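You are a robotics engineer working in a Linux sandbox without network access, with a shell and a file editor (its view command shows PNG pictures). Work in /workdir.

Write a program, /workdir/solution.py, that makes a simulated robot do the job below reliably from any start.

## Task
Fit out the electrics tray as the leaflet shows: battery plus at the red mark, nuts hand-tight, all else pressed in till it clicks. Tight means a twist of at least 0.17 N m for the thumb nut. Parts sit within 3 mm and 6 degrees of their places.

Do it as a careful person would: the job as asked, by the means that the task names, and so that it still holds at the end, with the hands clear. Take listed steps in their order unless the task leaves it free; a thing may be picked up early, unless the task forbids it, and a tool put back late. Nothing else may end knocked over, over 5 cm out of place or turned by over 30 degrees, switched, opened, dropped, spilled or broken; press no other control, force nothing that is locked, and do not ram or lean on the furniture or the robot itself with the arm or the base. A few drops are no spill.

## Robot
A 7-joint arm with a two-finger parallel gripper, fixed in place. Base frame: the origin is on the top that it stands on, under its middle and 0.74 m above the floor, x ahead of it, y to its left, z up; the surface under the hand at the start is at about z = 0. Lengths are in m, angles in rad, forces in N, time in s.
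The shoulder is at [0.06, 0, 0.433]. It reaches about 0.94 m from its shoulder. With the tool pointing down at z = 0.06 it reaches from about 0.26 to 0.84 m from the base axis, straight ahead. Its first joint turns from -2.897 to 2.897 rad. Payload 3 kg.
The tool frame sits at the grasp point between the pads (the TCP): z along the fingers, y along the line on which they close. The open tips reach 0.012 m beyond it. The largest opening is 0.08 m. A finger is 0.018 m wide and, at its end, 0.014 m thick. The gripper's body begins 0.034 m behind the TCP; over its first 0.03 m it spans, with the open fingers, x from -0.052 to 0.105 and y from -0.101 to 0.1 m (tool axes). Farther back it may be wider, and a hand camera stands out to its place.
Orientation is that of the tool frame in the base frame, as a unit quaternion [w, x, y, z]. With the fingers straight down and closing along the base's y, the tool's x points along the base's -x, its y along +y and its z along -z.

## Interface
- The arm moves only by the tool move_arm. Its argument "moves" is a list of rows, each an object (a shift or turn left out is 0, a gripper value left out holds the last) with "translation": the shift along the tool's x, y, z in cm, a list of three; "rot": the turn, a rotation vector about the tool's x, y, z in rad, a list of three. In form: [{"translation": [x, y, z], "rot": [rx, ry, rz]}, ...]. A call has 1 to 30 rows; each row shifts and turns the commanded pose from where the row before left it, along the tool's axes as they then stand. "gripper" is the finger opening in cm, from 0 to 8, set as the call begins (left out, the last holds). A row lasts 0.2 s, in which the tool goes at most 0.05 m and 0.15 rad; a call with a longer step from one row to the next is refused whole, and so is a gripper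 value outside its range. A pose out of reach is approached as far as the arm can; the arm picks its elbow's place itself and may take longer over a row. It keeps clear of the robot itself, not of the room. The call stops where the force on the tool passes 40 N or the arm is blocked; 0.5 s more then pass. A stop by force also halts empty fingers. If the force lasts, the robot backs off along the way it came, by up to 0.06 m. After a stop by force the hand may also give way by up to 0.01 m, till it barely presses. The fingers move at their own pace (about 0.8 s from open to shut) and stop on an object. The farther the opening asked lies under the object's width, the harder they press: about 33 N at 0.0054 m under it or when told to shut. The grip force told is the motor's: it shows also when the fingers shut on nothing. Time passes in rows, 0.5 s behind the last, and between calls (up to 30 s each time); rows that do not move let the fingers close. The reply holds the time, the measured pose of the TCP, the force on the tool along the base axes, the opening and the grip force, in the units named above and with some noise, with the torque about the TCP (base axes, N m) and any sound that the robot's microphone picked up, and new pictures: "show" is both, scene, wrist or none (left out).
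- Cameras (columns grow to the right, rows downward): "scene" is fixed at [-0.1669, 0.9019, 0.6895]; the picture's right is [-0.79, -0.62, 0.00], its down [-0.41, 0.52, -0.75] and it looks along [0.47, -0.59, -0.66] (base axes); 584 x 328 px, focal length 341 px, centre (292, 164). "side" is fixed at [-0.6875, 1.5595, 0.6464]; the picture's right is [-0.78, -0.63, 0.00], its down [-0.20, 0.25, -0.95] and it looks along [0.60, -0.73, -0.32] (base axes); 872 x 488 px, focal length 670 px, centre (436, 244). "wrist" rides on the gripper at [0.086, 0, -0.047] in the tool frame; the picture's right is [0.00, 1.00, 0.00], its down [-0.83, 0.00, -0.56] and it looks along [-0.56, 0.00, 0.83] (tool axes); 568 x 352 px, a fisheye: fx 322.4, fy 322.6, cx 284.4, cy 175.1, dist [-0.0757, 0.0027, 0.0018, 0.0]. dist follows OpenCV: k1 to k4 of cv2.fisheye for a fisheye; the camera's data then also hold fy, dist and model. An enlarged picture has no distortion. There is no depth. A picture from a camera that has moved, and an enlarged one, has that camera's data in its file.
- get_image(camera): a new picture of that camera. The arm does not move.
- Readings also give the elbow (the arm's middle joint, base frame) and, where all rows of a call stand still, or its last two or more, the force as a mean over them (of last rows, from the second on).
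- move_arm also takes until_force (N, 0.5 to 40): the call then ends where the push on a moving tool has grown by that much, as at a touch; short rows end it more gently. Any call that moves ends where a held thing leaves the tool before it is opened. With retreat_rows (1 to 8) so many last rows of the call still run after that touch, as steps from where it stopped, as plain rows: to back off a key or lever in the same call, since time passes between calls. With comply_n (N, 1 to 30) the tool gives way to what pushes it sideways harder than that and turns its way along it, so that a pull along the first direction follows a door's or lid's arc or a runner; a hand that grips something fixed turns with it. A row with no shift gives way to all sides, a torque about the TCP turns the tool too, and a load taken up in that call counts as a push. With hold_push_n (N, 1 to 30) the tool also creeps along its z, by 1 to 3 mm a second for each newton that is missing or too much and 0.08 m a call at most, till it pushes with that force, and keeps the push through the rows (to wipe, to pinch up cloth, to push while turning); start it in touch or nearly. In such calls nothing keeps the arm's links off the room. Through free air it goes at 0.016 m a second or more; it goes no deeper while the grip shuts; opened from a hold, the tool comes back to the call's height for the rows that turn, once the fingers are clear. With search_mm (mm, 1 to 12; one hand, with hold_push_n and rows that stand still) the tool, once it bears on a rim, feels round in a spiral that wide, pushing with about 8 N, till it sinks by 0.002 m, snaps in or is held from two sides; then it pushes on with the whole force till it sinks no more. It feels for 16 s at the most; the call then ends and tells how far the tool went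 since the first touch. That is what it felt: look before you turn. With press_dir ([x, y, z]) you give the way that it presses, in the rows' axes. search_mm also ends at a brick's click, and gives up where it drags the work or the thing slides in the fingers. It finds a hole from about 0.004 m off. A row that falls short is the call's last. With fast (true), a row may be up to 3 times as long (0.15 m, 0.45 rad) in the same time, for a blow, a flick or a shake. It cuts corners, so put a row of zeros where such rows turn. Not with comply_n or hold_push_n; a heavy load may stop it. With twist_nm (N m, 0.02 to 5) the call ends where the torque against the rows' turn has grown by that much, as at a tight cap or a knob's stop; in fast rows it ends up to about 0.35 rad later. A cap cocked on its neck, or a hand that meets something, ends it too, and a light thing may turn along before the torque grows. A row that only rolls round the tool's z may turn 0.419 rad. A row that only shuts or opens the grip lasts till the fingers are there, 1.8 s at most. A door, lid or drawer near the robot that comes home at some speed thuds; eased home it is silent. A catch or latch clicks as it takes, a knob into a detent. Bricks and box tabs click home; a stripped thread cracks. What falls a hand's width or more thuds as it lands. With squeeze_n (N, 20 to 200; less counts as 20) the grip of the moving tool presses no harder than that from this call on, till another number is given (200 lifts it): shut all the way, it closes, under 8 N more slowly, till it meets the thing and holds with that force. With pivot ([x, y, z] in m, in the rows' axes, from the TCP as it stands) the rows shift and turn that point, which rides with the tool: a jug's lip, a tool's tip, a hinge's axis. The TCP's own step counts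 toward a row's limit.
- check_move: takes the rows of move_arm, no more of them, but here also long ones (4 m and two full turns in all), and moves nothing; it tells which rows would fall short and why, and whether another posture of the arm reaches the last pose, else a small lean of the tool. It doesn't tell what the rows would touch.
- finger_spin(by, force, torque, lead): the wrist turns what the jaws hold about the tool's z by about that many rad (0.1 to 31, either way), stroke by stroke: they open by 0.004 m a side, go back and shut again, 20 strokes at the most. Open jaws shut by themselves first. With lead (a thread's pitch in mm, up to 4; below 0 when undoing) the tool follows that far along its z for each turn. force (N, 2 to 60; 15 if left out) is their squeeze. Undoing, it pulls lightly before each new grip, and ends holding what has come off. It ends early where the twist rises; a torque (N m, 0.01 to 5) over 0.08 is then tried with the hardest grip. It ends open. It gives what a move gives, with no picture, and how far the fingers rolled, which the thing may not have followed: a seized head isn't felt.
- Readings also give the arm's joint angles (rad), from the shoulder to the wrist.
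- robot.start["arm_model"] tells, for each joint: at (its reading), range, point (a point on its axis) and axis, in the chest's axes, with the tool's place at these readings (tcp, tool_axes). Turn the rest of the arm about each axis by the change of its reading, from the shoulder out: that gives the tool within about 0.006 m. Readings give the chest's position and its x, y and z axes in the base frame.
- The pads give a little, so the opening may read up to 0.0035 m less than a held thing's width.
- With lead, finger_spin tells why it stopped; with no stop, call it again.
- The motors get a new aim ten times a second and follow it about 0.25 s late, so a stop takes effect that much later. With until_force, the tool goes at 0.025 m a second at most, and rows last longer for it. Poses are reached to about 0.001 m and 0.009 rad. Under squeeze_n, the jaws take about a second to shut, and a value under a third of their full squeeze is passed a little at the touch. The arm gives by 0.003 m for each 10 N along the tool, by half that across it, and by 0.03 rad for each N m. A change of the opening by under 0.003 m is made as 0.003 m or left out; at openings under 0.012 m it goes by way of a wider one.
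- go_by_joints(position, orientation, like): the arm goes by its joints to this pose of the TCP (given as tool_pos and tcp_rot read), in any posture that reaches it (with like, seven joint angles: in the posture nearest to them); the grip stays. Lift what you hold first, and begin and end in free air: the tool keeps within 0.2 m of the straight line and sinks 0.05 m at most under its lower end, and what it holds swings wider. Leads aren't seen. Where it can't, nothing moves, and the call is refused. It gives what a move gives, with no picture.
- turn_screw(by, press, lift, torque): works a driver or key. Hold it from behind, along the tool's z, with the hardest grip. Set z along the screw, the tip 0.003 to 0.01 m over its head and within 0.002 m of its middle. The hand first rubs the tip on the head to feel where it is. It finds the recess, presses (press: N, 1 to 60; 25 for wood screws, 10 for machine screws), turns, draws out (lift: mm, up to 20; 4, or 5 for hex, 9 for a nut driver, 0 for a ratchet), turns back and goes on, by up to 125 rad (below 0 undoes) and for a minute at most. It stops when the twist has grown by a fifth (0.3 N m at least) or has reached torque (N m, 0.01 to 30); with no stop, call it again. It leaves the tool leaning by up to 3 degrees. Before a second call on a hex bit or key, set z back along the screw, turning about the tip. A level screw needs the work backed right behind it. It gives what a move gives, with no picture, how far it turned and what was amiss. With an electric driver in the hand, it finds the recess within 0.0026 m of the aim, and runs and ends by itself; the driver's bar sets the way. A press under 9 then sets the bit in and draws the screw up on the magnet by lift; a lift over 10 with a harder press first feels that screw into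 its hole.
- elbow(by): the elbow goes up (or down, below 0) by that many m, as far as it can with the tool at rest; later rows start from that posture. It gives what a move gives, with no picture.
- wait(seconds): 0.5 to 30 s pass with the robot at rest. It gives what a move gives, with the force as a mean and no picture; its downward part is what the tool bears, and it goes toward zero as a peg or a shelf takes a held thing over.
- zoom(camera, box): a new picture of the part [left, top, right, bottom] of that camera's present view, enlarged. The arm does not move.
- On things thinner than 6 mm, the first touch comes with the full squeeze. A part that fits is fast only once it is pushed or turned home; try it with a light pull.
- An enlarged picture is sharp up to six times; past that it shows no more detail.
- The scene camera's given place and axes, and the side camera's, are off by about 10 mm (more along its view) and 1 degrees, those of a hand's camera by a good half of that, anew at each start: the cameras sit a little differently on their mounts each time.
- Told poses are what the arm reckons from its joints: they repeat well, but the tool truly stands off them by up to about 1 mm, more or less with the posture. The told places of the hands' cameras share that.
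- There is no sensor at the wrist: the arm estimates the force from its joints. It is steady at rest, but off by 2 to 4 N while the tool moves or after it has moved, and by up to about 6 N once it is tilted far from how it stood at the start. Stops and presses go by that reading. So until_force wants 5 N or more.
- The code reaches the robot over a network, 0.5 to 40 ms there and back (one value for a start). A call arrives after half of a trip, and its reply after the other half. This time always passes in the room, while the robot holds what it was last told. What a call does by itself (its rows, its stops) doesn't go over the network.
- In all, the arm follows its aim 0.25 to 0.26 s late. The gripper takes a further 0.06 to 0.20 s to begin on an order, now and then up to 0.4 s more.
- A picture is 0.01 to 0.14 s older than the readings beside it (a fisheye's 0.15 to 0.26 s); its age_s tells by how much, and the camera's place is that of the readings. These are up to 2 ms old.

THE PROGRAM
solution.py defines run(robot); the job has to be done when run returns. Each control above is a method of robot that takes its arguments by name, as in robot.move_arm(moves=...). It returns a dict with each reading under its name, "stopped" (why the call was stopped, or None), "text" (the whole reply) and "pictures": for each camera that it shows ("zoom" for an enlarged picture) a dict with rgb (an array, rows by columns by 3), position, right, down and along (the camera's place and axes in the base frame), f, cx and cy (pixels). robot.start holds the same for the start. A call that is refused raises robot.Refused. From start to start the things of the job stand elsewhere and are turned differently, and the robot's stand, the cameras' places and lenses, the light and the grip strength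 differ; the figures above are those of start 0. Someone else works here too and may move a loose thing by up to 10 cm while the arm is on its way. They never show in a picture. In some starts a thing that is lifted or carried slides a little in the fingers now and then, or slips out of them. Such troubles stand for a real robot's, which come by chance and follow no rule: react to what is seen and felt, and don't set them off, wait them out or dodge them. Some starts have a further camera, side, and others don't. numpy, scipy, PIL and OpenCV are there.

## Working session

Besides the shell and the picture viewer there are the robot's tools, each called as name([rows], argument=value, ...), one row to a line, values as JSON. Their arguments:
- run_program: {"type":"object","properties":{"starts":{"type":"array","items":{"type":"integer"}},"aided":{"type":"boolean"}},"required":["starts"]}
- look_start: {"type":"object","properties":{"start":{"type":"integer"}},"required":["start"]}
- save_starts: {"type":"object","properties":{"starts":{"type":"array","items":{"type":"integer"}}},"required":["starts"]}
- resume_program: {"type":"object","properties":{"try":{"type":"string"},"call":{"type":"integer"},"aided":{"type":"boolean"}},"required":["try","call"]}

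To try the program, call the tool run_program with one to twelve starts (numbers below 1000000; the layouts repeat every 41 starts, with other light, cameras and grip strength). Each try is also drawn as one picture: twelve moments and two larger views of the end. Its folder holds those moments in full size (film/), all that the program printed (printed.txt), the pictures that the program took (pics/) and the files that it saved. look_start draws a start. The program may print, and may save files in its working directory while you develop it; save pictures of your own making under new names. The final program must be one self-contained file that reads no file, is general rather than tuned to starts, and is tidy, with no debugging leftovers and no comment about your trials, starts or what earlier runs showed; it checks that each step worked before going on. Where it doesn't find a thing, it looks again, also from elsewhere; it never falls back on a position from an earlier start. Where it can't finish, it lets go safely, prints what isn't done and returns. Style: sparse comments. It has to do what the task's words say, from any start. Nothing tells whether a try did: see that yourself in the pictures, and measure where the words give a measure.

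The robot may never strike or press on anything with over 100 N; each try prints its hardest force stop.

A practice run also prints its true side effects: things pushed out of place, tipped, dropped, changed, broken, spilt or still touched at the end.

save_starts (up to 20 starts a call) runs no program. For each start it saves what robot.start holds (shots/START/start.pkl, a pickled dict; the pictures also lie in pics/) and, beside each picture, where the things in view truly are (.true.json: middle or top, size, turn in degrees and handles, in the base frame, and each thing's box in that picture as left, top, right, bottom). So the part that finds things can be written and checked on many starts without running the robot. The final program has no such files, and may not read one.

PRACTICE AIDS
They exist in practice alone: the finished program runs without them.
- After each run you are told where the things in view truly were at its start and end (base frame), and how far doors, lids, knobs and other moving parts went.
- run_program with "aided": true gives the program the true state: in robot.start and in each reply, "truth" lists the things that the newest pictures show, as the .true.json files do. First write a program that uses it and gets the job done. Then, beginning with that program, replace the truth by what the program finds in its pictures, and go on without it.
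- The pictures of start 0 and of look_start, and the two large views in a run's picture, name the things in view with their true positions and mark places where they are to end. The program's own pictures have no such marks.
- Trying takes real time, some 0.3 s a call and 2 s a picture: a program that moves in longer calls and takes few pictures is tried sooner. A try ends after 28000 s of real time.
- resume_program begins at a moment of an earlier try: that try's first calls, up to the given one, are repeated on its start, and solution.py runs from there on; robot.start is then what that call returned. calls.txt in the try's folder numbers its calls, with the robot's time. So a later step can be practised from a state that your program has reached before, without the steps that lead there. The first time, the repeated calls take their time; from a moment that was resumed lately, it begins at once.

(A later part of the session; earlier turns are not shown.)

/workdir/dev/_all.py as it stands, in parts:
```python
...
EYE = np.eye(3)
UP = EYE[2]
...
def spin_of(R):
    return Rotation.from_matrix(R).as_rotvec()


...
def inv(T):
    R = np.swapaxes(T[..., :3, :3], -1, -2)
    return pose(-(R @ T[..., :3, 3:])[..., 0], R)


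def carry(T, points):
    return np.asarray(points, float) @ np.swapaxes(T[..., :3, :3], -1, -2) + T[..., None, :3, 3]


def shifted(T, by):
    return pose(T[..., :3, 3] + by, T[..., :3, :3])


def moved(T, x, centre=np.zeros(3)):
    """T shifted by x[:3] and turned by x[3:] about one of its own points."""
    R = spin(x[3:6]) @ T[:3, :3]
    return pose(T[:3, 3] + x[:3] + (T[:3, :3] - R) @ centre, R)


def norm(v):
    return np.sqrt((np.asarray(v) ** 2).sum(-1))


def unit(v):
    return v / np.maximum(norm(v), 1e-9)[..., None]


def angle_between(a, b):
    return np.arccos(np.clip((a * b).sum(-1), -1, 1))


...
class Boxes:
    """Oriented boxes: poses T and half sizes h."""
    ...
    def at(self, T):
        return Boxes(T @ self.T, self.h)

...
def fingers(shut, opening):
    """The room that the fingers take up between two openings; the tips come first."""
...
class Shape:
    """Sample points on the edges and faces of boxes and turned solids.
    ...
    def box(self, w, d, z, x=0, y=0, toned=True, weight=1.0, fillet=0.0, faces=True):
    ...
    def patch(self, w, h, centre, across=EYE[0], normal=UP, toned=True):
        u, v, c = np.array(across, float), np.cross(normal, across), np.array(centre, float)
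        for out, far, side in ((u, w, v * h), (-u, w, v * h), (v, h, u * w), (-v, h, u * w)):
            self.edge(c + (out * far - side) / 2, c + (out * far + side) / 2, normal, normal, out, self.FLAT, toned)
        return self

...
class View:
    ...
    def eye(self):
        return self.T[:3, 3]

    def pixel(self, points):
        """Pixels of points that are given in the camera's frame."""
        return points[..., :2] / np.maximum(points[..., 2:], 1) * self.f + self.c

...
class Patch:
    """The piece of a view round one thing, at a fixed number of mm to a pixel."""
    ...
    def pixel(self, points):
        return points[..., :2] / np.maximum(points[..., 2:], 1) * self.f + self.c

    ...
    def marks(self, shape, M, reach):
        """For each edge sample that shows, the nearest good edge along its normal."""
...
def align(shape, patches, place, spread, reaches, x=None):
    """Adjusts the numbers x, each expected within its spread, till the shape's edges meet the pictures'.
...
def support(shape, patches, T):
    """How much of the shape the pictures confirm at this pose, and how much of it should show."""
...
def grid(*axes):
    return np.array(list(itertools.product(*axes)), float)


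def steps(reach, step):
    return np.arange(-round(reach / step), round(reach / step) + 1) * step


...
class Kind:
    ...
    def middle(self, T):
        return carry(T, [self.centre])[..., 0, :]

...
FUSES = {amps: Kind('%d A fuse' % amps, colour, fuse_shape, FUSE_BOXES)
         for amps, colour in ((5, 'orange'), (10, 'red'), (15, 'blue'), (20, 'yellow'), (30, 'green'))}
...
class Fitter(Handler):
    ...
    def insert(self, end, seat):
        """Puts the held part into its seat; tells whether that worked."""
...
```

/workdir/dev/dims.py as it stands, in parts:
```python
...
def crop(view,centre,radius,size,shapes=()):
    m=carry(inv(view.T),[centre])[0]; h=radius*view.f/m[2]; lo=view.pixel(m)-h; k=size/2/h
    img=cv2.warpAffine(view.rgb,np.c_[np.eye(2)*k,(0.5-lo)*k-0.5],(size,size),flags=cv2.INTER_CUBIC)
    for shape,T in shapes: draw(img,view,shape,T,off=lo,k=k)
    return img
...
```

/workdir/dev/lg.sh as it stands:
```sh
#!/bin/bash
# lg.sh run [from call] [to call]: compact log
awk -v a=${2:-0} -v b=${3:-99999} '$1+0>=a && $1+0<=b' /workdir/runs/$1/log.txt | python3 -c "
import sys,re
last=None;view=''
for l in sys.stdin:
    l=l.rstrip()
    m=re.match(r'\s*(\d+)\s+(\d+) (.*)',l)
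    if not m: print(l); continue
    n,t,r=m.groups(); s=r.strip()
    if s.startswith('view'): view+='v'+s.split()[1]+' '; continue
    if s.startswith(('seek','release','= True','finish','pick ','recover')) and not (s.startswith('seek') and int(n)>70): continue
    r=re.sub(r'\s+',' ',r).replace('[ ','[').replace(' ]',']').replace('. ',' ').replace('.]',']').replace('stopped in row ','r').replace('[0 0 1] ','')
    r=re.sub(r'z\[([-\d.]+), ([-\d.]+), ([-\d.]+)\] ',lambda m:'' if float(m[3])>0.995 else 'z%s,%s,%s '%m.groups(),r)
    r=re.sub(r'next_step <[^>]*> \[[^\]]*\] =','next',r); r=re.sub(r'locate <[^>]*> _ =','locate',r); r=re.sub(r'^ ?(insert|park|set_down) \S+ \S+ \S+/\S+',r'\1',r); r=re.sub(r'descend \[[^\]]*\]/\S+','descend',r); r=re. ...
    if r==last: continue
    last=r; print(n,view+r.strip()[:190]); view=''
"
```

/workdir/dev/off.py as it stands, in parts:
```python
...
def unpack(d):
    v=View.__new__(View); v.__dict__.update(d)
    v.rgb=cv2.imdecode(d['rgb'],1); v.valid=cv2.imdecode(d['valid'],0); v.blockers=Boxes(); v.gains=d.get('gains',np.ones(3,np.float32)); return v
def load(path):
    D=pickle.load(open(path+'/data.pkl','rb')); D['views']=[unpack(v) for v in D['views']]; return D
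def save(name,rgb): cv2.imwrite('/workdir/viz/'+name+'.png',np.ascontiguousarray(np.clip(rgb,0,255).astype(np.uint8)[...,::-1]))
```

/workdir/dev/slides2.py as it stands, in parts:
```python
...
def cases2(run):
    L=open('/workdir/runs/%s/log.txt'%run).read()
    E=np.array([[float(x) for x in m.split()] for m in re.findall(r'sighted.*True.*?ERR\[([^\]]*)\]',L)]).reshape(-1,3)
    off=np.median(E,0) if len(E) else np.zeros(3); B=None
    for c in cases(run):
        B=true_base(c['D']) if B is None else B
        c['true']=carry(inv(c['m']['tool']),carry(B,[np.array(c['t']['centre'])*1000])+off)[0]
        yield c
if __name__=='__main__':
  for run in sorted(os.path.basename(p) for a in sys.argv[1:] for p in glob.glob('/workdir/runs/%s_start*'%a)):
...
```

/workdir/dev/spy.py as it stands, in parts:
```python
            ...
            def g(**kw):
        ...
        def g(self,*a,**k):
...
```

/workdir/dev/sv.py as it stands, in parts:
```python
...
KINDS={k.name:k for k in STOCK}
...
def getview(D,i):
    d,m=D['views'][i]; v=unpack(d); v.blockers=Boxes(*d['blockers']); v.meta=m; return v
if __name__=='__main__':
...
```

```bash
cd /workdir; dev/lg.sh 044_start104 60 560 | grep -E "in_hand|drive|sighted|next|snap|locate" | sed -E 's/\([0-9]+s cpu\)//' | cut -c1-165 | head -90
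```

```text
64 v12 sighted 30 A fuse True ([353.2 88.5 11.6] z-0.48,-0.88,0.0 0.97 R) ERR[-0.4 -0.6 -0.4] tilt 89/90 moved 0.3
64 next (8.1 30 A fuse P=[355.2 92.2 24.6]/y61,t45 floor w19 )
69 v13 sighted 30 A fuse True ([353.3 88.7 11.6] z-0.48,-0.88,0.0 0.97 R) ERR[-0.2 -0.4 -0.4] tilt 89/90 moved 0.4
83 v14 in_hand 0.95 shift [-0.3 0.9 -0.5] turn [-0.3 1.6 0.1] w17.7 ERR[0.2 -0.6 -0] tilt 88/90
89 next (4.1 30 A fuse P=[-57.4 -207 15.5]/y-67,t45 Slot-98^3 w19 )
93 v15 sighted 30 A fuse True ([-62.4 -196.4 2.5] z0.37,-0.93,-0.0 0.92 R) ERR[-0.2 -1.2 -0.5] tilt 90/90 moved 0.9
113 next (4.0 30 A fuse P=[-31.7 -280.3 15.4]/y-256,t45 Slot-98^3 w19 )
117 v18 sighted 30 A fuse True ([-28.8 -291.5 2.3] z-0.23,0.97,0.0 0.86 R) ERR[0.2 -0.9 -0.7] tilt 89/90 moved 0.5
127 v19 in_hand 0.82 shift [0.3 -0.8 0.5] turn [0.4 -0 -0.3] w17.7 ERR[0.9 -1.4 -0.9] tilt 11/12
142 v20 v21 locate ([-97.5 -47.9 33.7] z0.43,-0.01,0.9 0.87 R) ERR[-0.6 -0.6 -0.3] tilt 25/26
142 next (1.8 30 A fuse P=[-96 -48 51.9]/y-1,t25 Seat-8^0 w19 )
147 v22 sighted 30 A fuse True ([-97.7 -48 33.7] z0.43,0.0,0.9 0.89 R) ERR[-0.9 -0.6 -0.3] tilt 25/26 moved 0.5
158 v23 in_hand 0.73 shift [0.1 0.2 0.1] turn [-0.1 2.3 0] w17.7 ERR[3.7 -0.8 1] tilt 2/2
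162 drive = 11.44
166 v24 in_hand 0.78 shift [-1.3 0.1 -0.2] turn [0.1 -12.6 0] w17.7 ERR[2 -0.6 0.8] tilt 12/3
173 drive = 5.72
177 v25 in_hand 0.79 shift [-0.1 -0.2 -0.1] turn [0.1 -0.1 0.1] w17.7 ERR[1.1 -1.3 1] tilt 0/14
184 drive = 5.39
188 v26 in_hand 0.82 shift [-0.2 0 -0.3] turn [-0 -1.3 0.1] w17.7 ERR[1.7 -0.9 0.9] tilt 1/10
195 drive = 4.00
199 v27 in_hand 0.80 shift [-0.1 -0.3 -0.2] turn [-0.1 -0.5 0.1] w17.7 ERR[-1.4 -0.4 -0.7] tilt 0/31
203 drive = -2.62
208 v28 sighted True ([-9.6 -47.6 34.5] 0.77 R) ERR[-3.2 -0.2 -2.5] tilt 0/79 moved 1.0
216 v29 sighted True ([-8.3 -47.8 34.5] 0.85 R) ERR[-3.3 -0.4 -3.5] tilt 0/90 moved 0.4
225 v30 sighted True ([-7.9 -47.7 34.5] 0.86 R) ERR[-3.6 -1.1 -3.5] tilt 0/90 moved 0.3
236 v31 sighted True ([-7.8 -47.8 34.5] 0.85 R) ERR[-3.5 -1.1 -3.5] tilt 0/90 moved 0.4
236 next (0.7 30 A fuse P=[-7.8 -47.8 51.8]/y-180,t0 Seat-8^0 w19 )
240 v32 sighted 30 A fuse True ([-8 -47.8 34.5] 0.85 R) ERR[-3.7 -1.1 -3.5] tilt 0/90 moved 0.2
249 v33 in_hand 0.72 shift [0.1 0.2 0.7] turn [-0.1 -23.3 -0.1] w17.7 ERR[-4.6 -0.8 -4.2] tilt 23/90
251 !drive Trouble the 30 A fuse slipped from the fingers
266 v36 v37 locate ([24.6 -47.1 27.4] z-1.0,0.0,-0.0 0.87 R) ERR[-0.1 -1.1 -0.6] tilt 90/90
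266 next (5.8 30 A fuse P=[15.9 -47 39.9]/y0,t-20 Slot-98^5 w19 )
271 v38 sighted 30 A fuse True ([24.3 -47.1 27.4] z-1.0,0.01,-0.0 0.98 R) ERR[-0.5 -1.1 -0.6] tilt 90/90 moved 0.4
285 v39 in_hand 0.74 shift [0.1 0 0.1] turn [-0 -1.3 0] w17.7 ERR[1.7 -0.6 0.8] tilt 13/12
298 v40 v41 locate ([-97.8 -48.4 33.6] z0.43,-0.0,0.9 0.92 R) ERR[-0.9 -1 -0.4] tilt 25/26
298 next (1.9 30 A fuse P=[-96.3 -48.4 51.8]/y0,t25 Seat-8^0 w19 )
303 v42 sighted 30 A fuse True ([-97.7 -48.5 33.6] z0.43,0.0,0.9 0.90 R) ERR[-0.8 -1.2 -0.4] tilt 25/26 moved 0.2
314 v43 in_hand 0.84 shift [-3.5 0.1 0.1] turn [-0 1 0] w17.7 ERR[-1 -1.4 -0.5] tilt 0/1
318 move [1.9 -47.8 49.9] F [-1.9 0.6 -0.6] w17.7 ['heard: snap', 'r12: UF']
318 drive = -1.39
323 v44 sighted True ([-6.5 -48 34.5] 0.96 R) ERR[1.2 -0.6 0.5] tilt 0/2 moved 1.9
330 v45 v46 locate ([364.3 114.7 6.8] z0.85,-0.01,-0.52 0.86 free) ERR[0.1 -0.6 -0.2] tilt 121/123
330 next (6.0 20 A fuse P=[375.3 114.7 14.2]/y0,t5 floor w19 )
334 v47 sighted 20 A fuse True ([365.1 114.4 6.8] z0.85,-0.01,-0.52 0.81 R) ERR[0.9 -0.8 -0.2] tilt 121/123 moved 0.9
354 next (4.1 20 A fuse P=[412 61.1 15]/y-205,t-20 Slot-98^5 w19 )
359 v50 sighted 20 A fuse True ([404.3 65.3 2.4] z0.9,-0.44,-0.0 0.95 R) ERR[-0.9 -0.4 -0.6] tilt 90/90 moved 0.4
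385 v53 v54 locate ([231.7 266.6 2.2] z-0.72,0.69,0.0 0.93 R) ERR[-0.2 -0.7 -0.8] tilt 89/90
385 next (11.7 20 A fuse P=[236.9 266.5 15.3]/y-9,t40 floor w25 SKEW)
393 v55 sighted 20 A fuse True ([231.8 266 2.2] z-0.71,0.71,0.0 0.98 R) ERR[-0.2 -1.2 -0.8] tilt 89/90 moved 0.7
412 v56 v57 locate ([221 271.7 2.5] z-1.0,-0.09,-0.0 0.71 R) ERR[-0.3 -0.5 -0.5] tilt 90/90
412 next (none)
418 v58 v59 locate ([220.7 271.8 2.4] z-1.0,-0.1,0.0 0.78 R) ERR[-0.6 -0.4 -0.6] tilt 89/90
418 next (none)
424 v60 v61 locate ([220.9 272.2 2.2] z-0.99,-0.1,-0.0 0.73 R) ERR[-0.5 -0 -0.8] tilt 90/90
424 next (none)
424 next (8.0 10 A fuse P=[159 -29.3 23]/y0,t-5 floor w19 )
428 v62 sighted 10 A fuse True ([158.9 -29.2 11.5] z-0.02,1.0,0.0 0.82 R) ERR[-0.9 -0.9 -0.5] tilt 89/90 moved 0.2
439 v63 in_hand 0.81 shift [-0.5 0.6 -0.9] turn [0 -0.1 0.2] w17.7 ERR[2.6 -1.1 1.2] tilt 89/90
446 next (3.9 10 A fuse P=[-63.5 -207.1 15.5]/y-112,t45 Slot-98^3 w19 )
451 v64 sighted 10 A fuse True ([-61.7 -195.8 2.5] z-0.38,-0.92,-0.0 0.92 R) ERR[-0.9 -0.6 -0.5] tilt 90/90 moved 2.6
464 v65 in_hand 0.83 shift [0.8 -0.7 1.4] turn [0.2 -0.9 -0.2] w17.7 ERR[0.6 -1 -0.3] tilt 10/11
479 v66 v67 locate ([-97.5 -47.7 33.7] z0.43,-0.01,0.9 0.88 R) ERR[0.1 -1 -0.3] tilt 25/26
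479 next (1.8 10 A fuse P=[-95.9 -47.7 51.9]/y0,t25 Seat-48^0 w19 )
484 v68 sighted 10 A fuse True ([-97.7 -47.8 33.7] z0.43,0.0,0.9 0.89 R) ERR[-0.1 -1.1 -0.3] tilt 25/26 moved 0.5
495 v69 in_hand 0.79 shift [-0.6 0.3 -1] turn [-0.2 -3 0.1] w17.7 ERR[1.1 -1.1 0.6] tilt 3/0
499 drive = 4.34
503 v70 in_hand 0.77 shift [-0.3 0.2 -0.4] turn [0 -1.2 0] w17.7 ERR[0.2 -1.3 -0.2] tilt 0/13
510 drive = 4.87
514 v71 in_hand 0.79 shift [-0 -0.1 -0] turn [-0.1 0.2 0.1] w17.7 ERR[-0.5 -0.8 -0] tilt 0/13
519 move [-40.6 -47.8 50.5] F [-0.8 2.8 1.8] w17.7 ['heard: snap', 'r10: UF']
520 drive = 0.06
525 v72 sighted True ([-47.3 -47.9 34.5] 0.95 R) ERR[0.8 -1.2 0.5] tilt 0/2 moved 0.6
525 next (6.8 15 A fuse P=[291.2 46.7 25.9]/y-186,t-30 Slot180^3 w19 )
531 v73 sighted 15 A fuse False ([284.5 47.6 11.3] z0.99,-0.13,-0.0 0.60 R) ERR[-1.2 -0.5 -0.7] tilt 90/90 HIDDEN moved 0.9
537 v74 v75 locate ([285 47.6 11.1] z0.99,-0.12,0.0 0.91 R) ERR[-0.7 -0.5 -0.9] tilt 89/90
537 next (6.6 15 A fuse P=[291 46.9 25.8]/y-186,t-30 Slot180^3 w19 )
542 v76 sighted 15 A fuse True ([284.1 47.5 11.1] z0.99,-0.14,0.0 0.56 R) ERR[-1.6 -0.5 -0.9] tilt 89/90 HIDDEN moved 1.1
554 v77 v78 locate ([285 47.6 11.1] z0.99,-0.12,0.0 0.90 R) ERR[-0.7 -0.4 -0.9] tilt 89/90
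554 next (8.4 15 A fuse P=[288.5 47.2 24.8]/y-6,t10 floor w19 )
559 v79 sighted 15 A fuse True ([285.1 47.6 11.1] z0.99,-0.12,0.0 0.89 R) ERR[-0.6 -0.5 -0.9] tilt 89/90 moved 0.1
```

```bash
cd /workdir/dev; OV=1 SZ=520 COLS=3 python3 sv.py 044_start104 23:16 43:16 69:16 63:16 39:16 19:16
```

```text
(no output)
```

View /workdir/viz/a.png

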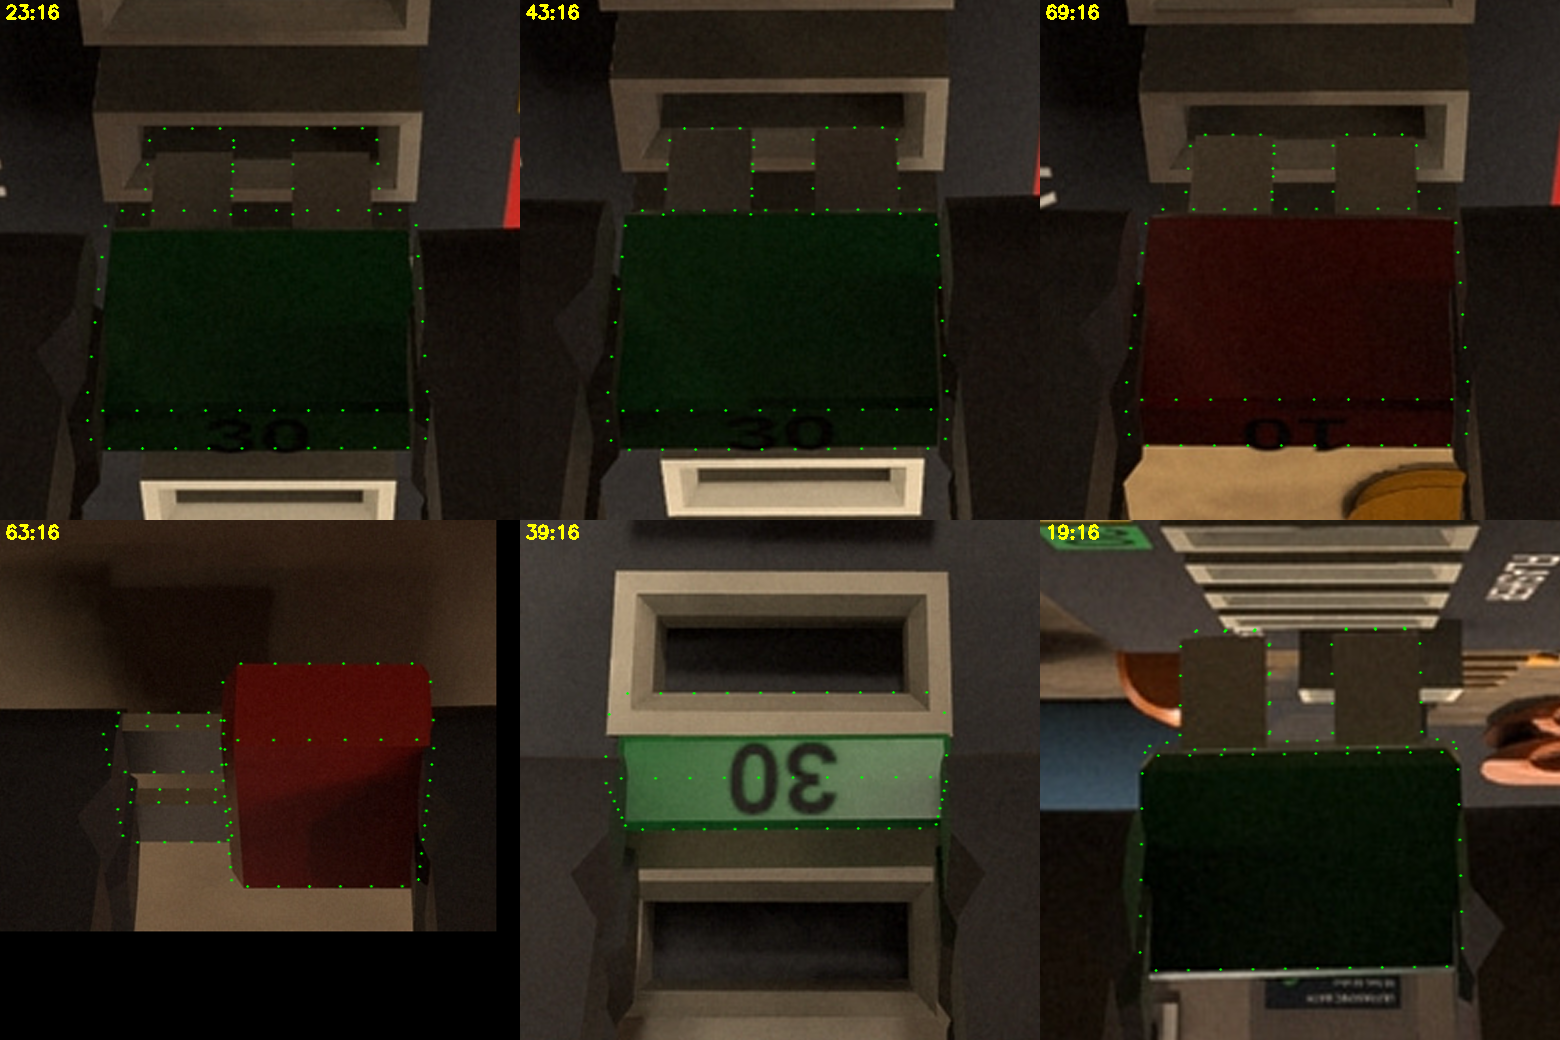

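```bash
cd /workdir/dev; cat dims.py | head -40; cat > mkhand.py <<'E'
from slides2 import *
out=[]
for run in sorted(os.path.basename(p) for a in ('040','044') for p in glob.glob('/workdir/runs/%s_start*'%a)):
    G0=None
    for c in cases2(run):
        if c['pick'][2]==0: G0=c['G']
        if G0 is None: continue
        out.append(dict(run=run,i=c['i'],name=c['kind'].name,G=c['G'],G0=G0,G2=c['G2'],true=c['true'],mid=c['mid'],tilt=c['tilt'],pick=c['pick'],tool=c['m']['tool'],d=c['d']))
pickle.dump(out,open('/tmp/hand.pkl','wb')); print(len(out))
E
export OMP_NUM_THREADS=1 OPENBLAS_NUM_THREADS=1; python3 mkhand.py; ls -la /tmp/hand.pkl; df -h /tmp /workdir | cat
```

```text
from mock import *
np.set_printoptions(precision=2,suppress=True,linewidth=170)
def draw(img,view,shape,T,colour=(0,255,0),off=(0,0),k=1):
    M=inv(view.T)@T; shown,rim=shape.seen_from(inv(M)[:3,3]); idx=np.nonzero(shown)[0]
    idx=idx[shape.kind[idx]!=4]; pa=Patch.__new__(Patch); pa.view=view; p,n,_=pa.outline(shape,M,idx,rim[idx])
    for u in (view.pixel(p)-off+0.5)*k-0.5:
        if abs(u).max()<1e4: cv2.circle(img,(int(round(u[0]*16)),int(round(u[1]*16))),12,colour,-1,cv2.LINE_AA,4)
def crop(view,centre,radius,size,shapes=()):
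    m=carry(inv(view.T),[centre])[0]; h=radius*view.f/m[2]; lo=view.pixel(m)-h; k=size/2/h
    img=cv2.warpAffine(view.rgb,np.c_[np.eye(2)*k,(0.5-lo)*k-0.5],(size,size),flags=cv2.INTER_CUBIC)
    for shape,T in shapes: draw(img,view,shape,T,off=lo,k=k)
    return img
def fit_dims(build,x,items,spread=1.5,reaches=(2,1.5,1,0.7),refit=None):
    """items: list of [patches,T]"""
    x=np.array(x,float); n=len(x)
    for reach in reaches:
        shape=build(x); D=[]
        for j in range(n):
            y=x.copy(); y[j]+=1e-4; s2=build(y)
            if len(s2.p)!=len(shape.p): y[j]-=2e-4; s2=build(y); D.append((s2.p-shape.p)/-1e-4)
            else: D.append((s2.p-shape.p)/1e-4)
        D=np.array(D); A=np.eye(n)/spread**2; b=np.zeros(n)
        for it in items:
            if refit is not None: it[1]=refit(shape,it[0],it[1],reach)
            patches,T=it[:2]; Js=[];rs=[];ws=[]
            for pa in patches:
                M=inv(pa.view.T)@T; m=pa.marks(shape,M,reach)
                if not m: continue
                f=lambda p,M=M:((pa.pixel(carry(M,p))*m['n']).sum(1)-m['at'])*m['mm']
                r=f(m['p']); J=[(f(m['p']+D[j][m['index']]*1e-3)-r)*1e3 for j in range(n)]
                if refit is not None: J+=[(f(m['p'],inv(pa.view.T)@moved(T,np.r_[d,0,0,0,0][:6]*1e-3 if k<2 else np.r_[0,0,0,0,0,1e-4],np.zeros(3)))-r)*1e3 for k,d in enumerate(np.eye(3)[:,:2])]
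                Js.append(np.transpose(J)); rs.append(r); ws.append(m['quality']*m['weight']/(1+(r/(0.35*reach))**2)**1.5)
            if not Js: continue
            J,r,w=np.vstack(Js),np.concatenate(rs),np.concatenate(ws); H=J.T*w@J; g=J.T*w@r
            if refit is not None:
                K=H[:n,n:]@np.linalg.inv(H[n:,n:]+1e-3*np.eye(3)); g=g[:n]-K@g[n:]; H=H[:n,:n]-K@H[n:,:n]
            A+=H; b+=g
        x-=np.linalg.solve(A,b)*1.3
    return x
def runs():
796
-rw-r--r-- 1 agent agent 70659228 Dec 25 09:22 /tmp/hand.pkl
Filesystem      Size  Used Avail Use% Mounted on
/dev/vda        252G  6.6G   75G   9% /
/dev/vda        252G  6.6G   75G   9% /
```

```bash
cd /workdir/dev; cat > th.py <<'E'
from sv import *
np.set_printoptions(precision=2,suppress=True,linewidth=200)
C=pickle.load(open('/tmp/hand.pkl','rb'))
def prep(c):
    v=unpack(c['d']); v.blockers=Boxes(*c['d']['blockers']); return v,KINDS[c['name']],c['tool'],v.opening
def gtype(c): return 'TWE'[abs(c['G0'][:3,1]).argmax()]
def patch_of(c,held,grain,inset=1.2):
    v,kind,hand,w=prep(c)
    pads=fingers(w-inset,w).at(hand)
    return Patch(v,kind.middle(hand@held),kind.radius+12,kind.colour,grain,pads,kind.accent),inv(v.T)@hand
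def report(rows,name=''):
    r=np.array(rows); 
    print(name,len(r),'mean',r.mean(0),'mad',1.48*np.median(abs(r-np.median(r,0)),0),'sd',r.std(0),'|x|>1.5: %.2f >2.5: %.2f'%((abs(r[:,0])>1.5).mean(),(abs(r[:,0])>2.5).mean()))
E
cat > th1.py <<'E'
from th import *
F=[c for c in C if 'fuse' in c['name'] and 'cover' not in c['name'] and not c['pick'][1] and c['pick'][2]==0]
res={}
for c in F:
    kind=KINDS[c['name']]; held=inv(c['G']); e0=c['true']-carry(held,[c['mid']])[0]
    if norm(e0)>8: continue
    up=angle_between((c['tool']@held)[:3,2],UP)<0.05
    key=gtype(c)+('u' if up else 'o'); res.setdefault((key,'prior'),[]).append(e0)
    res.setdefault((key,'old'),[]).append(c['true']-carry(inv(c['G2']),[c['mid']])[0])
    start=shifted(held,e0*(1,0,1))
    for grain in (0.25,0.12):
        pa,M=patch_of(c,held,grain)
        x=align(kind.shape,[pa],lambda x:[M@moved(start,x,kind.centre)],[3,0.8,3,0.02,0.04,0.02],(1.5,1,0.7,0.5,0.4))
        res.setdefault((key,grain),[]).append(c['true']-carry(moved(start,x,kind.centre),[c['mid']])[0])
for k in sorted(res,key=str): report(res[k],k)
E
export OMP_NUM_THREADS=1 OPENBLAS_NUM_THREADS=1; time python3 th1.py
```

```text
('Eo', 'old') 24 mean [-0.13  0.08 -0.1 ] mad [1.11 0.71 0.61] sd [1.27 0.65 0.72] |x|>1.5: 0.29 >2.5: 0.04
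('Eo', 'prior') 24 mean [-0.22 -0.19 -0.07] mad [1.72 1.45 0.59] sd [1.66 1.1  0.61] |x|>1.5: 0.42 >2.5: 0.17
('Eo', 0.12) 24 mean [-1.3   0.07  0.69] mad [0.63 0.65 0.44] sd [0.65 0.62 0.59] |x|>1.5: 0.29 >2.5: 0.08
('Eo', 0.25) 24 mean [-1.15  0.09  0.59] mad [0.59 0.7  0.5 ] sd [0.65 0.64 0.59] |x|>1.5: 0.29 >2.5: 0.00
('To', 'old') 3 mean [0.95 0.43 0.43] mad [0.34 1.14 0.04] sd [0.68 0.64 0.47] |x|>1.5: 0.33 >2.5: 0.00
('To', 'prior') 3 mean [1.39 0.49 1.04] mad [0.8  0.76 0.7 ] sd [0.8  0.67 0.48] |x|>1.5: 0.33 >2.5: 0.00
('To', 0.12) 3 mean [-0.31  0.4   0.26] mad [1.04 1.09 0.9 ] sd [0.66 0.62 0.6 ] |x|>1.5: 0.00 >2.5: 0.00
('To', 0.25) 3 mean [-0.3   0.41  0.24] mad [0.63 1.1  0.48] sd [0.45 0.62 0.6 ] |x|>1.5: 0.00 >2.5: 0.00
('Tu', 'old') 28 mean [-0.83 -0.12  0.16] mad [1.01 0.98 1.06] sd [2.04 1.02 1.06] |x|>1.5: 0.25 >2.5: 0.14
('Tu', 'prior') 28 mean [-0.37 -0.2   0.33] mad [1.15 1.53 1.1 ] sd [1.51 1.26 1.01] |x|>1.5: 0.32 >2.5: 0.11
('Tu', 0.12) 28 mean [ 0.32 -0.14 -0.35] mad [0.65 1.25 0.61] sd [0.59 1.03 0.5 ] |x|>1.5: 0.00 >2.5: 0.00
('Tu', 0.25) 28 mean [ 0.25 -0.15 -0.35] mad [0.78 1.11 0.41] sd [0.7  1.04 0.52] |x|>1.5: 0.04 >2.5: 0.00
('Wo', 'old') 166 mean [-0.33  0.   -0.28] mad [1.12 0.54 0.95] sd [1.15 0.69 0.92] |x|>1.5: 0.19 >2.5: 0.04
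('Wo', 'prior') 166 mean [-0.37 -0.06 -0.  ] mad [1.44 1.25 0.84] sd [1.3  1.06 0.99] |x|>1.5: 0.25 >2.5: 0.05
('Wo', 0.12) 166 mean [ 0.51  0.01 -0.83] mad [1.02 0.59 0.91] sd [0.95 0.8  0.88] |x|>1.5: 0.17 >2.5: 0.01
('Wo', 0.25) 166 mean [ 0.63  0.01 -0.91] mad [1.16 0.56 1.06] sd [1.04 0.78 1.  ] |x|>1.5: 0.25 >2.5: 0.02
('Wu', 'old') 112 mean [-0.19  0.06 -0.19] mad [1.   0.44 0.79] sd [1.27 0.65 0.92] |x|>1.5: 0.21 >2.5: 0.05
('Wu', 'prior') 112 mean [-0.35  0.08 -0.09] mad [1.09 1.07 0.72] sd [1.4  0.93 0.93] |x|>1.5: 0.29 >2.5: 0.05
('Wu', 0.12) 112 mean [ 0.61  0.07 -0.73] mad [0.86 0.48 0.66] sd [0.89 0.63 0.67] |x|>1.5: 0.15 >2.5: 0.00
('Wu', 0.25) 112 mean [ 0.63  0.07 -0.76] mad [0.76 0.48 0.62] sd [0.87 0.66 0.67] |x|>1.5: 0.13 >2.5: 0.04
real	0m7.523s
user	0m7.060s
sys	0m0.519s
```

```bash
cd /workdir/dev; cat > th2.py <<'E'
from th import *
F=[c for c in C if 'fuse' in c['name'] and 'cover' not in c['name'] and not c['pick'][1] and c['pick'][2]==0]
def build(x):
    s=Shape(2,2); s.box(x[0],x[1],(x[2],x[3]))
    for y in (-x[4],x[4]): s.box(x[5],x[6],(x[7],x[2]),0,y,toned=False,weight=1.5)
    return s
x0=np.array([4.6,19,7,19,4.7,0.8,5.5,0]); items=[]
for c in F:
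    kind=KINDS[c['name']]; held=inv(c['G']); e0=c['true']-carry(held,[c['mid']])[0]
    if norm(e0)>6: continue
    start=shifted(held,e0*(1,0,1)); pa,M=patch_of(c,held,0.12); items.append([pa,M,start,np.zeros(6),gtype(c)])
cen=np.array([0,0,13.]); spread=np.array([0.5,0.8,0.5,0.02,0.04,0.02])
for reach in (1.2,0.8,0.6,0.5,0.4,0.4):
    s=build(x0); Dp=[]
    for j in range(8):
        y=x0.copy(); y[j]+=1e-5; s2=build(y)
        if len(s2.p)!=len(s.p): y[j]-=2e-5; s2=build(y); Dp.append((s2.p-s.p)/-1e-5)
        else: Dp.append((s2.p-s.p)/1e-5)
    A=np.eye(8); b=np.zeros(8); sh=[]
    for it in items:
        pa,M,start,x,_=it
        x=it[3]=align(s,[pa],lambda x:[M@moved(start,x,cen)],spread,(reach,reach),x)
        N=M@moved(start,x,cen); m=pa.marks(s,N,reach)
        if not m: continue
        idx=norm(m['p'][:,None]-s.p).argmin(1)
        f=lambda p,N=N:((pa.pixel(carry(N,p))*m['n']).sum(1)-m['at'])*m['mm']
        r=f(m['p']); J=[(f(m['p']+Dp[j][idx]*1e-3)-r)*1e3 for j in range(8)]+[(f(m['p'],M@moved(start,x+d*1e-3,cen))-r)*1e3 for d in np.diag(spread)]
        J=np.transpose(J); w=m['quality']*m['weight']/8/0.12**2/(1+(r/0.15)**2)**1.5
        H=J.T*w@J; g=J.T*w@r; H[8:,8:]+=np.eye(6); g[8:]+=x/spread
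        K=H[:8,8:]@np.linalg.inv(H[8:,8:]); A+=H[:8,:8]-K@H[8:,:8]; b+=g[:8]-K@g[8:]
    x0=x0-1.4*np.linalg.solve(A,b); print(reach,x0,np.sqrt(np.diag(np.linalg.inv(A))),np.mean([it[3][:3] for it in items],0))
E
export OMP_NUM_THREADS=1 OPENBLAS_NUM_THREADS=1; time python3 th2.py; python3 - <<'E'
import sys; sys.path.insert(0,'/workdir/dev')
from th import *
F=[c for c in C if 'fuse' in c['name'] and 'cover' not in c['name'] and not c['pick'][1] and c['pick'][2]==0]
ims=[]
for t,n in (('T',4),('W',2),('E',2)):
    cs=[c for c in F if gtype(c)==t]
    for c in cs[::max(1,len(cs)//n)][:n]:
        v,kind,hand,w=prep(c); ims.append(crop(v,carry(hand,[c['true']])[0],13,400))
save('a',np.vstack([np.hstack(ims[:4]),np.hstack(ims[4:8])]))
E
```

```text
1.2 [ 4.56 19.05  6.69 18.56  4.7   0.91  5.33 -0.33] [0.02 0.02 0.04 0.04 0.01 0.04 0.02 0.04] [ 0.09 -0.04  0.17]
0.8 [ 4.55 19.05  6.7  18.48  4.7   0.97  5.3  -0.34] [0.02 0.02 0.03 0.03 0.01 0.03 0.01 0.04] [ 0.02 -0.04  0.08]
0.6 [ 4.54 19.05  6.72 18.47  4.69  1.02  5.3  -0.32] [0.02 0.02 0.03 0.03 0.01 0.03 0.01 0.04] [ 0.02 -0.04  0.06]
0.5 [ 4.54 19.05  6.74 18.46  4.69  1.03  5.29 -0.31] [0.02 0.02 0.03 0.03 0.01 0.03 0.01 0.04] [ 0.03 -0.04  0.06]
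0.4 [ 4.53 19.05  6.74 18.46  4.69  1.03  5.29 -0.3 ] [0.02 0.02 0.03 0.03 0.01 0.03 0.01 0.04] [ 0.03 -0.04  0.06]
0.4 [ 4.53 19.06  6.75 18.45  4.69  1.03  5.29 -0.3 ] [0.02 0.02 0.03 0.03 0.01 0.03 0.01 0.04] [ 0.03 -0.04  0.06]
real	0m8.490s
user	0m7.864s
sys	0m0.688s
```

View /workdir/viz/a.png

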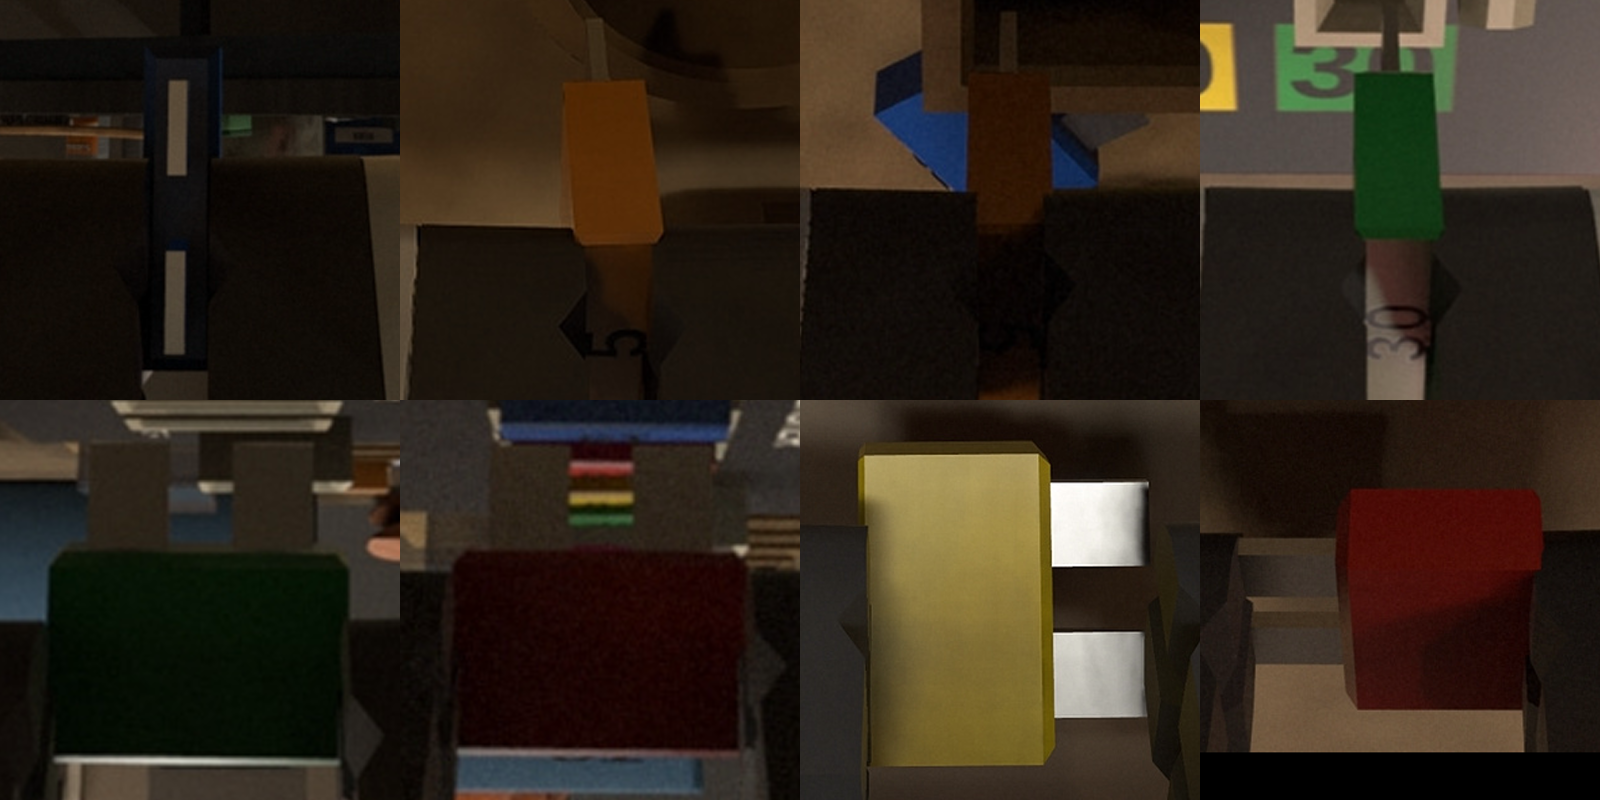

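```bash
cd /workdir/dev; cat > th3.py <<'E'
from th import *
def fs(shape):
    shape.box(4.55,19.05,(6.8,18.5))
    for y in (-4.7,4.7): shape.box(1,5.3,(-0.25,6.8),0,y,toned=False,weight=1.5)
    return shape
for k in FUSES.values(): k.shape=fs(Shape(2,2))
def snug(shape,patch,M,tol):
    m=patch.marks(shape,M,2*tol)
    if not m: return 0,0
    return (m['weight']*m['quality']/(1+(m['offset']*m['mm']/tol)**2)).sum(), m['weight'].sum()
def hyps(c,G,turns,grain=0.15,sp=(2.5,0.8,0.8,0.02,0.04,0.02),step=1.3):
    kind=KINDS[c['name']]; held=inv(G); pa,M=patch_of(c,held,grain*max(1,kind.radius/20))
    sight=unit((kind.middle(held)-inv(M)[:3,3])*(1,0,1)); axes=np.array([sight,EYE[1],np.cross(sight,EYE[1])]); out=[]
    for slide,turn in grid(steps(4*step,step),turns):
        place=lambda x:moved(held,np.r_[(x[:3]+slide*UP)@axes,x[3:]+EYE[1]*turn],kind.centre)
        f=place(align(kind.shape,[pa],lambda x:[M@place(x)],sp,(1.5,1,0.6,0.4)))
        good,due=support(kind.shape,[pa],c['tool']@f); g2,d2=snug(kind.shape,pa,M@f,0.15)
        d=kind.middle(f)-kind.middle(held)
        out.append(np.r_[c['true']-carry(f,[c['mid']])[0],np.degrees(angle_between((c['tool']@f)[:3,2],UP)),good/max(due,1.5*kind.radius),g2/max(d2,1.5*kind.radius),d,spin_of(f[:3,:3]@held[:3,:3].T)[1],turn,g2,d2,good,due])
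    return np.array(out)
if __name__=='__main__':
    F=[c for c in C if 'fuse' in c['name'] and 'cover' not in c['name']][int(sys.argv[1])::2]; R=[]
    for c in F:
        e0=c['true']-carry(inv(c['G0']),[c['mid']])[0]
        if norm(e0)>9: continue
        R.append(({k:v for k,v in c.items() if k!='d'},e0,hyps(c,c['G0'],steps(0.3,0.15))))
    pickle.dump(R,open('/tmp/hyps%s.pkl'%sys.argv[1],'wb'))
E
export OMP_NUM_THREADS=1 OPENBLAS_NUM_THREADS=1; time (python3 th3.py 0 & python3 th3.py 1; wait)
cat > th4.py <<'E'
from th import *
R=sum([pickle.load(open('/tmp/hyps%d.pkl'%i,'rb')) for i in (0,1)],[])
def ev(name,score,sel):
    rows=[]
    for c,e0,H in R:
        if sel(c):
            h=H[score(H).argmax()]; rows.append(np.r_[h[:3],abs(h[3]-c['tilt'])])
    report(rows,name); 
first=lambda c:c['pick'][2]==0 and not c['pick'][1]; later=lambda c:c['pick'][2]>0 and not c['pick'][1]
for nm,sel in (('first',first),('later',later),('skew',lambda c:c['pick'][1])):
    print(nm); report([np.r_[e0,0] for c,e0,H in R if sel(c)],'prior'); report([np.r_[c['true']-carry(inv(c['G2']),[c['mid']])[0],0] for c,e0,H in R if sel(c)],'old  ')
    ev('oracle',lambda H:-norm(H[:,:3]),sel)
    for a,b,p,t in ((1,0,.012,.2),(0,1,.012,.2),(1,1,.012,.2),(1,1,.025,.2),(1,1,.025,.6),(1,1,.05,.6),(1,1,.025,1.5),(1,1,.05,1.5),(1,1,.05,9)):
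        ev(str((a,b,p,t)),lambda H:a*H[:,4]+b*H[:,5]-p*norm(H[:,6:9:2])-t*abs(H[:,9]),sel)
E
python3 th4.py
```

```text
first
prior 333 mean [-0.34 -0.03  0.    0.  ] mad [1.35 1.19 0.8  0.  ] sd [1.39 1.04 0.96 0.  ] |x|>1.5: 0.28 >2.5: 0.07
old   333 mean [-0.3   0.02 -0.19  0.  ] mad [1.09 0.55 0.84 0.  ] sd [1.31 0.71 0.93 0.  ] |x|>1.5: 0.21 >2.5: 0.05
oracle 333 mean [-0.13  0.03  0.03  7.26] mad [0.38 0.54 0.34 8.03] sd [0.59 0.72 0.47 7.77] |x|>1.5: 0.03 >2.5: 0.01
(1, 0, 0.012, 0.2) 333 mean [-0.19  0.03 -0.14  3.5 ] mad [0.92 0.54 0.79 1.24] sd [1.2  0.74 0.95 7.69] |x|>1.5: 0.18 >2.5: 0.05
(0, 1, 0.012, 0.2) 333 mean [-0.21  0.03 -0.02  3.65] mad [0.88 0.54 0.73 1.34] sd [1.2  0.74 0.96 7.72] |x|>1.5: 0.19 >2.5: 0.04
(1, 1, 0.012, 0.2) 333 mean [-0.22  0.03 -0.06  3.92] mad [0.86 0.56 0.73 1.47] sd [1.12 0.73 0.96 7.77] |x|>1.5: 0.18 >2.5: 0.05
(1, 1, 0.025, 0.2) 333 mean [-0.2   0.03 -0.03  3.91] mad [0.85 0.55 0.73 1.48] sd [1.11 0.73 0.91 7.76] |x|>1.5: 0.18 >2.5: 0.04
(1, 1, 0.025, 0.6) 333 mean [-0.19  0.04 -0.03  3.  ] mad [0.79 0.55 0.73 0.98] sd [1.09 0.75 0.91 7.48] |x|>1.5: 0.17 >2.5: 0.04
(1, 1, 0.05, 0.6) 333 mean [-0.19  0.04 -0.03  2.98] mad [0.79 0.55 0.73 1.  ] sd [1.1  0.75 0.85 7.45] |x|>1.5: 0.18 >2.5: 0.03
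(1, 1, 0.025, 1.5) 333 mean [-0.18  0.04 -0.07  1.79] mad [0.83 0.53 0.73 0.61] sd [1.13 0.75 0.88 7.05] |x|>1.5: 0.18 >2.5: 0.03
(1, 1, 0.05, 1.5) 333 mean [-0.18  0.03 -0.03  1.78] mad [0.81 0.54 0.72 0.6 ] sd [1.08 0.74 0.83 7.04] |x|>1.5: 0.17 >2.5: 0.02
(1, 1, 0.05, 9) 333 mean [-0.22  0.03 -0.02  1.67] mad [0.88 0.55 0.75 0.54] sd [1.17 0.74 0.88 7.01] |x|>1.5: 0.20 >2.5: 0.03
later
prior 163 mean [-0.65 -0.12  0.13  0.  ] mad [1.44 1.08 1.07 0.  ] sd [1.57 0.92 0.99 0.  ] |x|>1.5: 0.35 >2.5: 0.12
old   163 mean [-0.93  0.05 -0.36  0.  ] mad [1.33 0.42 1.15 0.  ] sd [2.04 0.67 1.34 0.  ] |x|>1.5: 0.34 >2.5: 0.21
oracle 163 mean [-0.18 -0.09  0.11  8.09] mad [0.48 0.45 0.3  7.37] sd [0.6  0.65 0.46 5.6 ] |x|>1.5: 0.04 >2.5: 0.00
(1, 0, 0.012, 0.2) 163 mean [-0.62 -0.08  0.2   4.47] mad [0.87 0.45 0.84 3.17] sd [1.08 0.66 1.12 4.61] |x|>1.5: 0.26 >2.5: 0.07
(0, 1, 0.012, 0.2) 163 mean [-0.5  -0.07  0.22  3.64] mad [1.01 0.47 0.9  2.26] sd [1.13 0.68 1.04 4.32] |x|>1.5: 0.23 >2.5: 0.06
(1, 1, 0.012, 0.2) 163 mean [-0.49 -0.08  0.16  3.97] mad [0.85 0.44 0.83 2.68] sd [1.13 0.66 1.06 4.77] |x|>1.5: 0.20 >2.5: 0.07
(1, 1, 0.025, 0.2) 163 mean [-0.49 -0.08  0.14  4.01] mad [0.89 0.44 0.83 2.68] sd [1.15 0.66 1.05 4.86] |x|>1.5: 0.21 >2.5: 0.07
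(1, 1, 0.025, 0.6) 163 mean [-0.5  -0.07  0.23  3.58] mad [0.94 0.46 0.87 2.45] sd [1.11 0.67 1.   3.97] |x|>1.5: 0.23 >2.5: 0.06
(1, 1, 0.05, 0.6) 163 mean [-0.48 -0.07  0.24  3.55] mad [0.9  0.46 0.86 2.58] sd [1.12 0.67 0.94 4.11] |x|>1.5: 0.23 >2.5: 0.06
(1, 1, 0.025, 1.5) 163 mean [-0.57 -0.08  0.27  3.72] mad [1.03 0.44 0.85 2.47] sd [1.14 0.68 1.05 4.04] |x|>1.5: 0.27 >2.5: 0.05
(1, 1, 0.05, 1.5) 163 mean [-0.56 -0.08  0.28  3.77] mad [1.04 0.44 0.89 2.46] sd [1.13 0.68 1.02 4.04] |x|>1.5: 0.26 >2.5: 0.05
(1, 1, 0.05, 9) 163 mean [-0.61 -0.08  0.34  3.89] mad [1.11 0.44 0.93 2.57] sd [1.17 0.68 1.05 4.1 ] |x|>1.5: 0.29 >2.5: 0.07
skew
prior 45 mean [-0.03 -0.27 -0.59  0.  ] mad [1.59 1.09 0.74 0.  ] sd [2.54 0.97 0.88 0.  ] |x|>1.5: 0.40 >2.5: 0.18
old   45 mean [ 0.19  0.01 -0.62  0.  ] mad [0.83 0.65 0.58 0.  ] sd [1.71 0.95 1.22 0.  ] |x|>1.5: 0.18 >2.5: 0.07
oracle 45 mean [-0.16 -0.09 -0.14  9.02] mad [ 0.66  0.69  0.47 10.93] sd [1.35 0.86 0.53 7.77] |x|>1.5: 0.16 >2.5: 0.09
(1, 0, 0.012, 0.2) 45 mean [-0.02 -0.11 -0.41  2.28] mad [0.75 0.84 0.64 0.62] sd [1.85 0.9  1.07 4.57] |x|>1.5: 0.18 >2.5: 0.11
(0, 1, 0.012, 0.2) 45 mean [ 0.21 -0.11 -0.05  2.23] mad [0.82 0.82 0.63 0.67] sd [2.1  0.93 1.2  4.56] |x|>1.5: 0.27 >2.5: 0.18
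(1, 1, 0.012, 0.2) 45 mean [-0.04 -0.12 -0.4   3.15] mad [0.85 0.87 0.66 0.71] sd [1.85 0.92 1.03 5.19] |x|>1.5: 0.18 >2.5: 0.13
(1, 1, 0.025, 0.2) 45 mean [-0.07 -0.12 -0.42  2.82] mad [0.75 0.87 0.54 0.71] sd [1.84 0.91 1.03 4.79] |x|>1.5: 0.18 >2.5: 0.13
(1, 1, 0.025, 0.6) 45 mean [-0.04 -0.12 -0.36  1.67] mad [0.81 0.81 0.54 0.55] sd [1.8  0.9  1.08 4.2 ] |x|>1.5: 0.18 >2.5: 0.11
(1, 1, 0.05, 0.6) 45 mean [ 0.03 -0.11 -0.35  1.87] mad [0.75 0.84 0.51 0.6 ] sd [1.89 0.9  1.   4.31] |x|>1.5: 0.20 >2.5: 0.11
(1, 1, 0.025, 1.5) 45 mean [-0.1  -0.12 -0.36  1.38] mad [0.84 0.81 0.54 0.49] sd [1.84 0.9  1.06 3.88] |x|>1.5: 0.20 >2.5: 0.13
(1, 1, 0.05, 1.5) 45 mean [-0.08 -0.12 -0.4   1.38] mad [0.84 0.78 0.54 0.49] sd [1.85 0.9  1.01 3.88] |x|>1.5: 0.22 >2.5: 0.13
(1, 1, 0.05, 9) 45 mean [-0.01 -0.11 -0.28  1.53] mad [0.89 0.84 0.58 0.49] sd [2.04 0.9  0.93 4.6 ] |x|>1.5: 0.24 >2.5: 0.13
real	0m56.643s
user	1m51.859s
sys	0m0.588s
```

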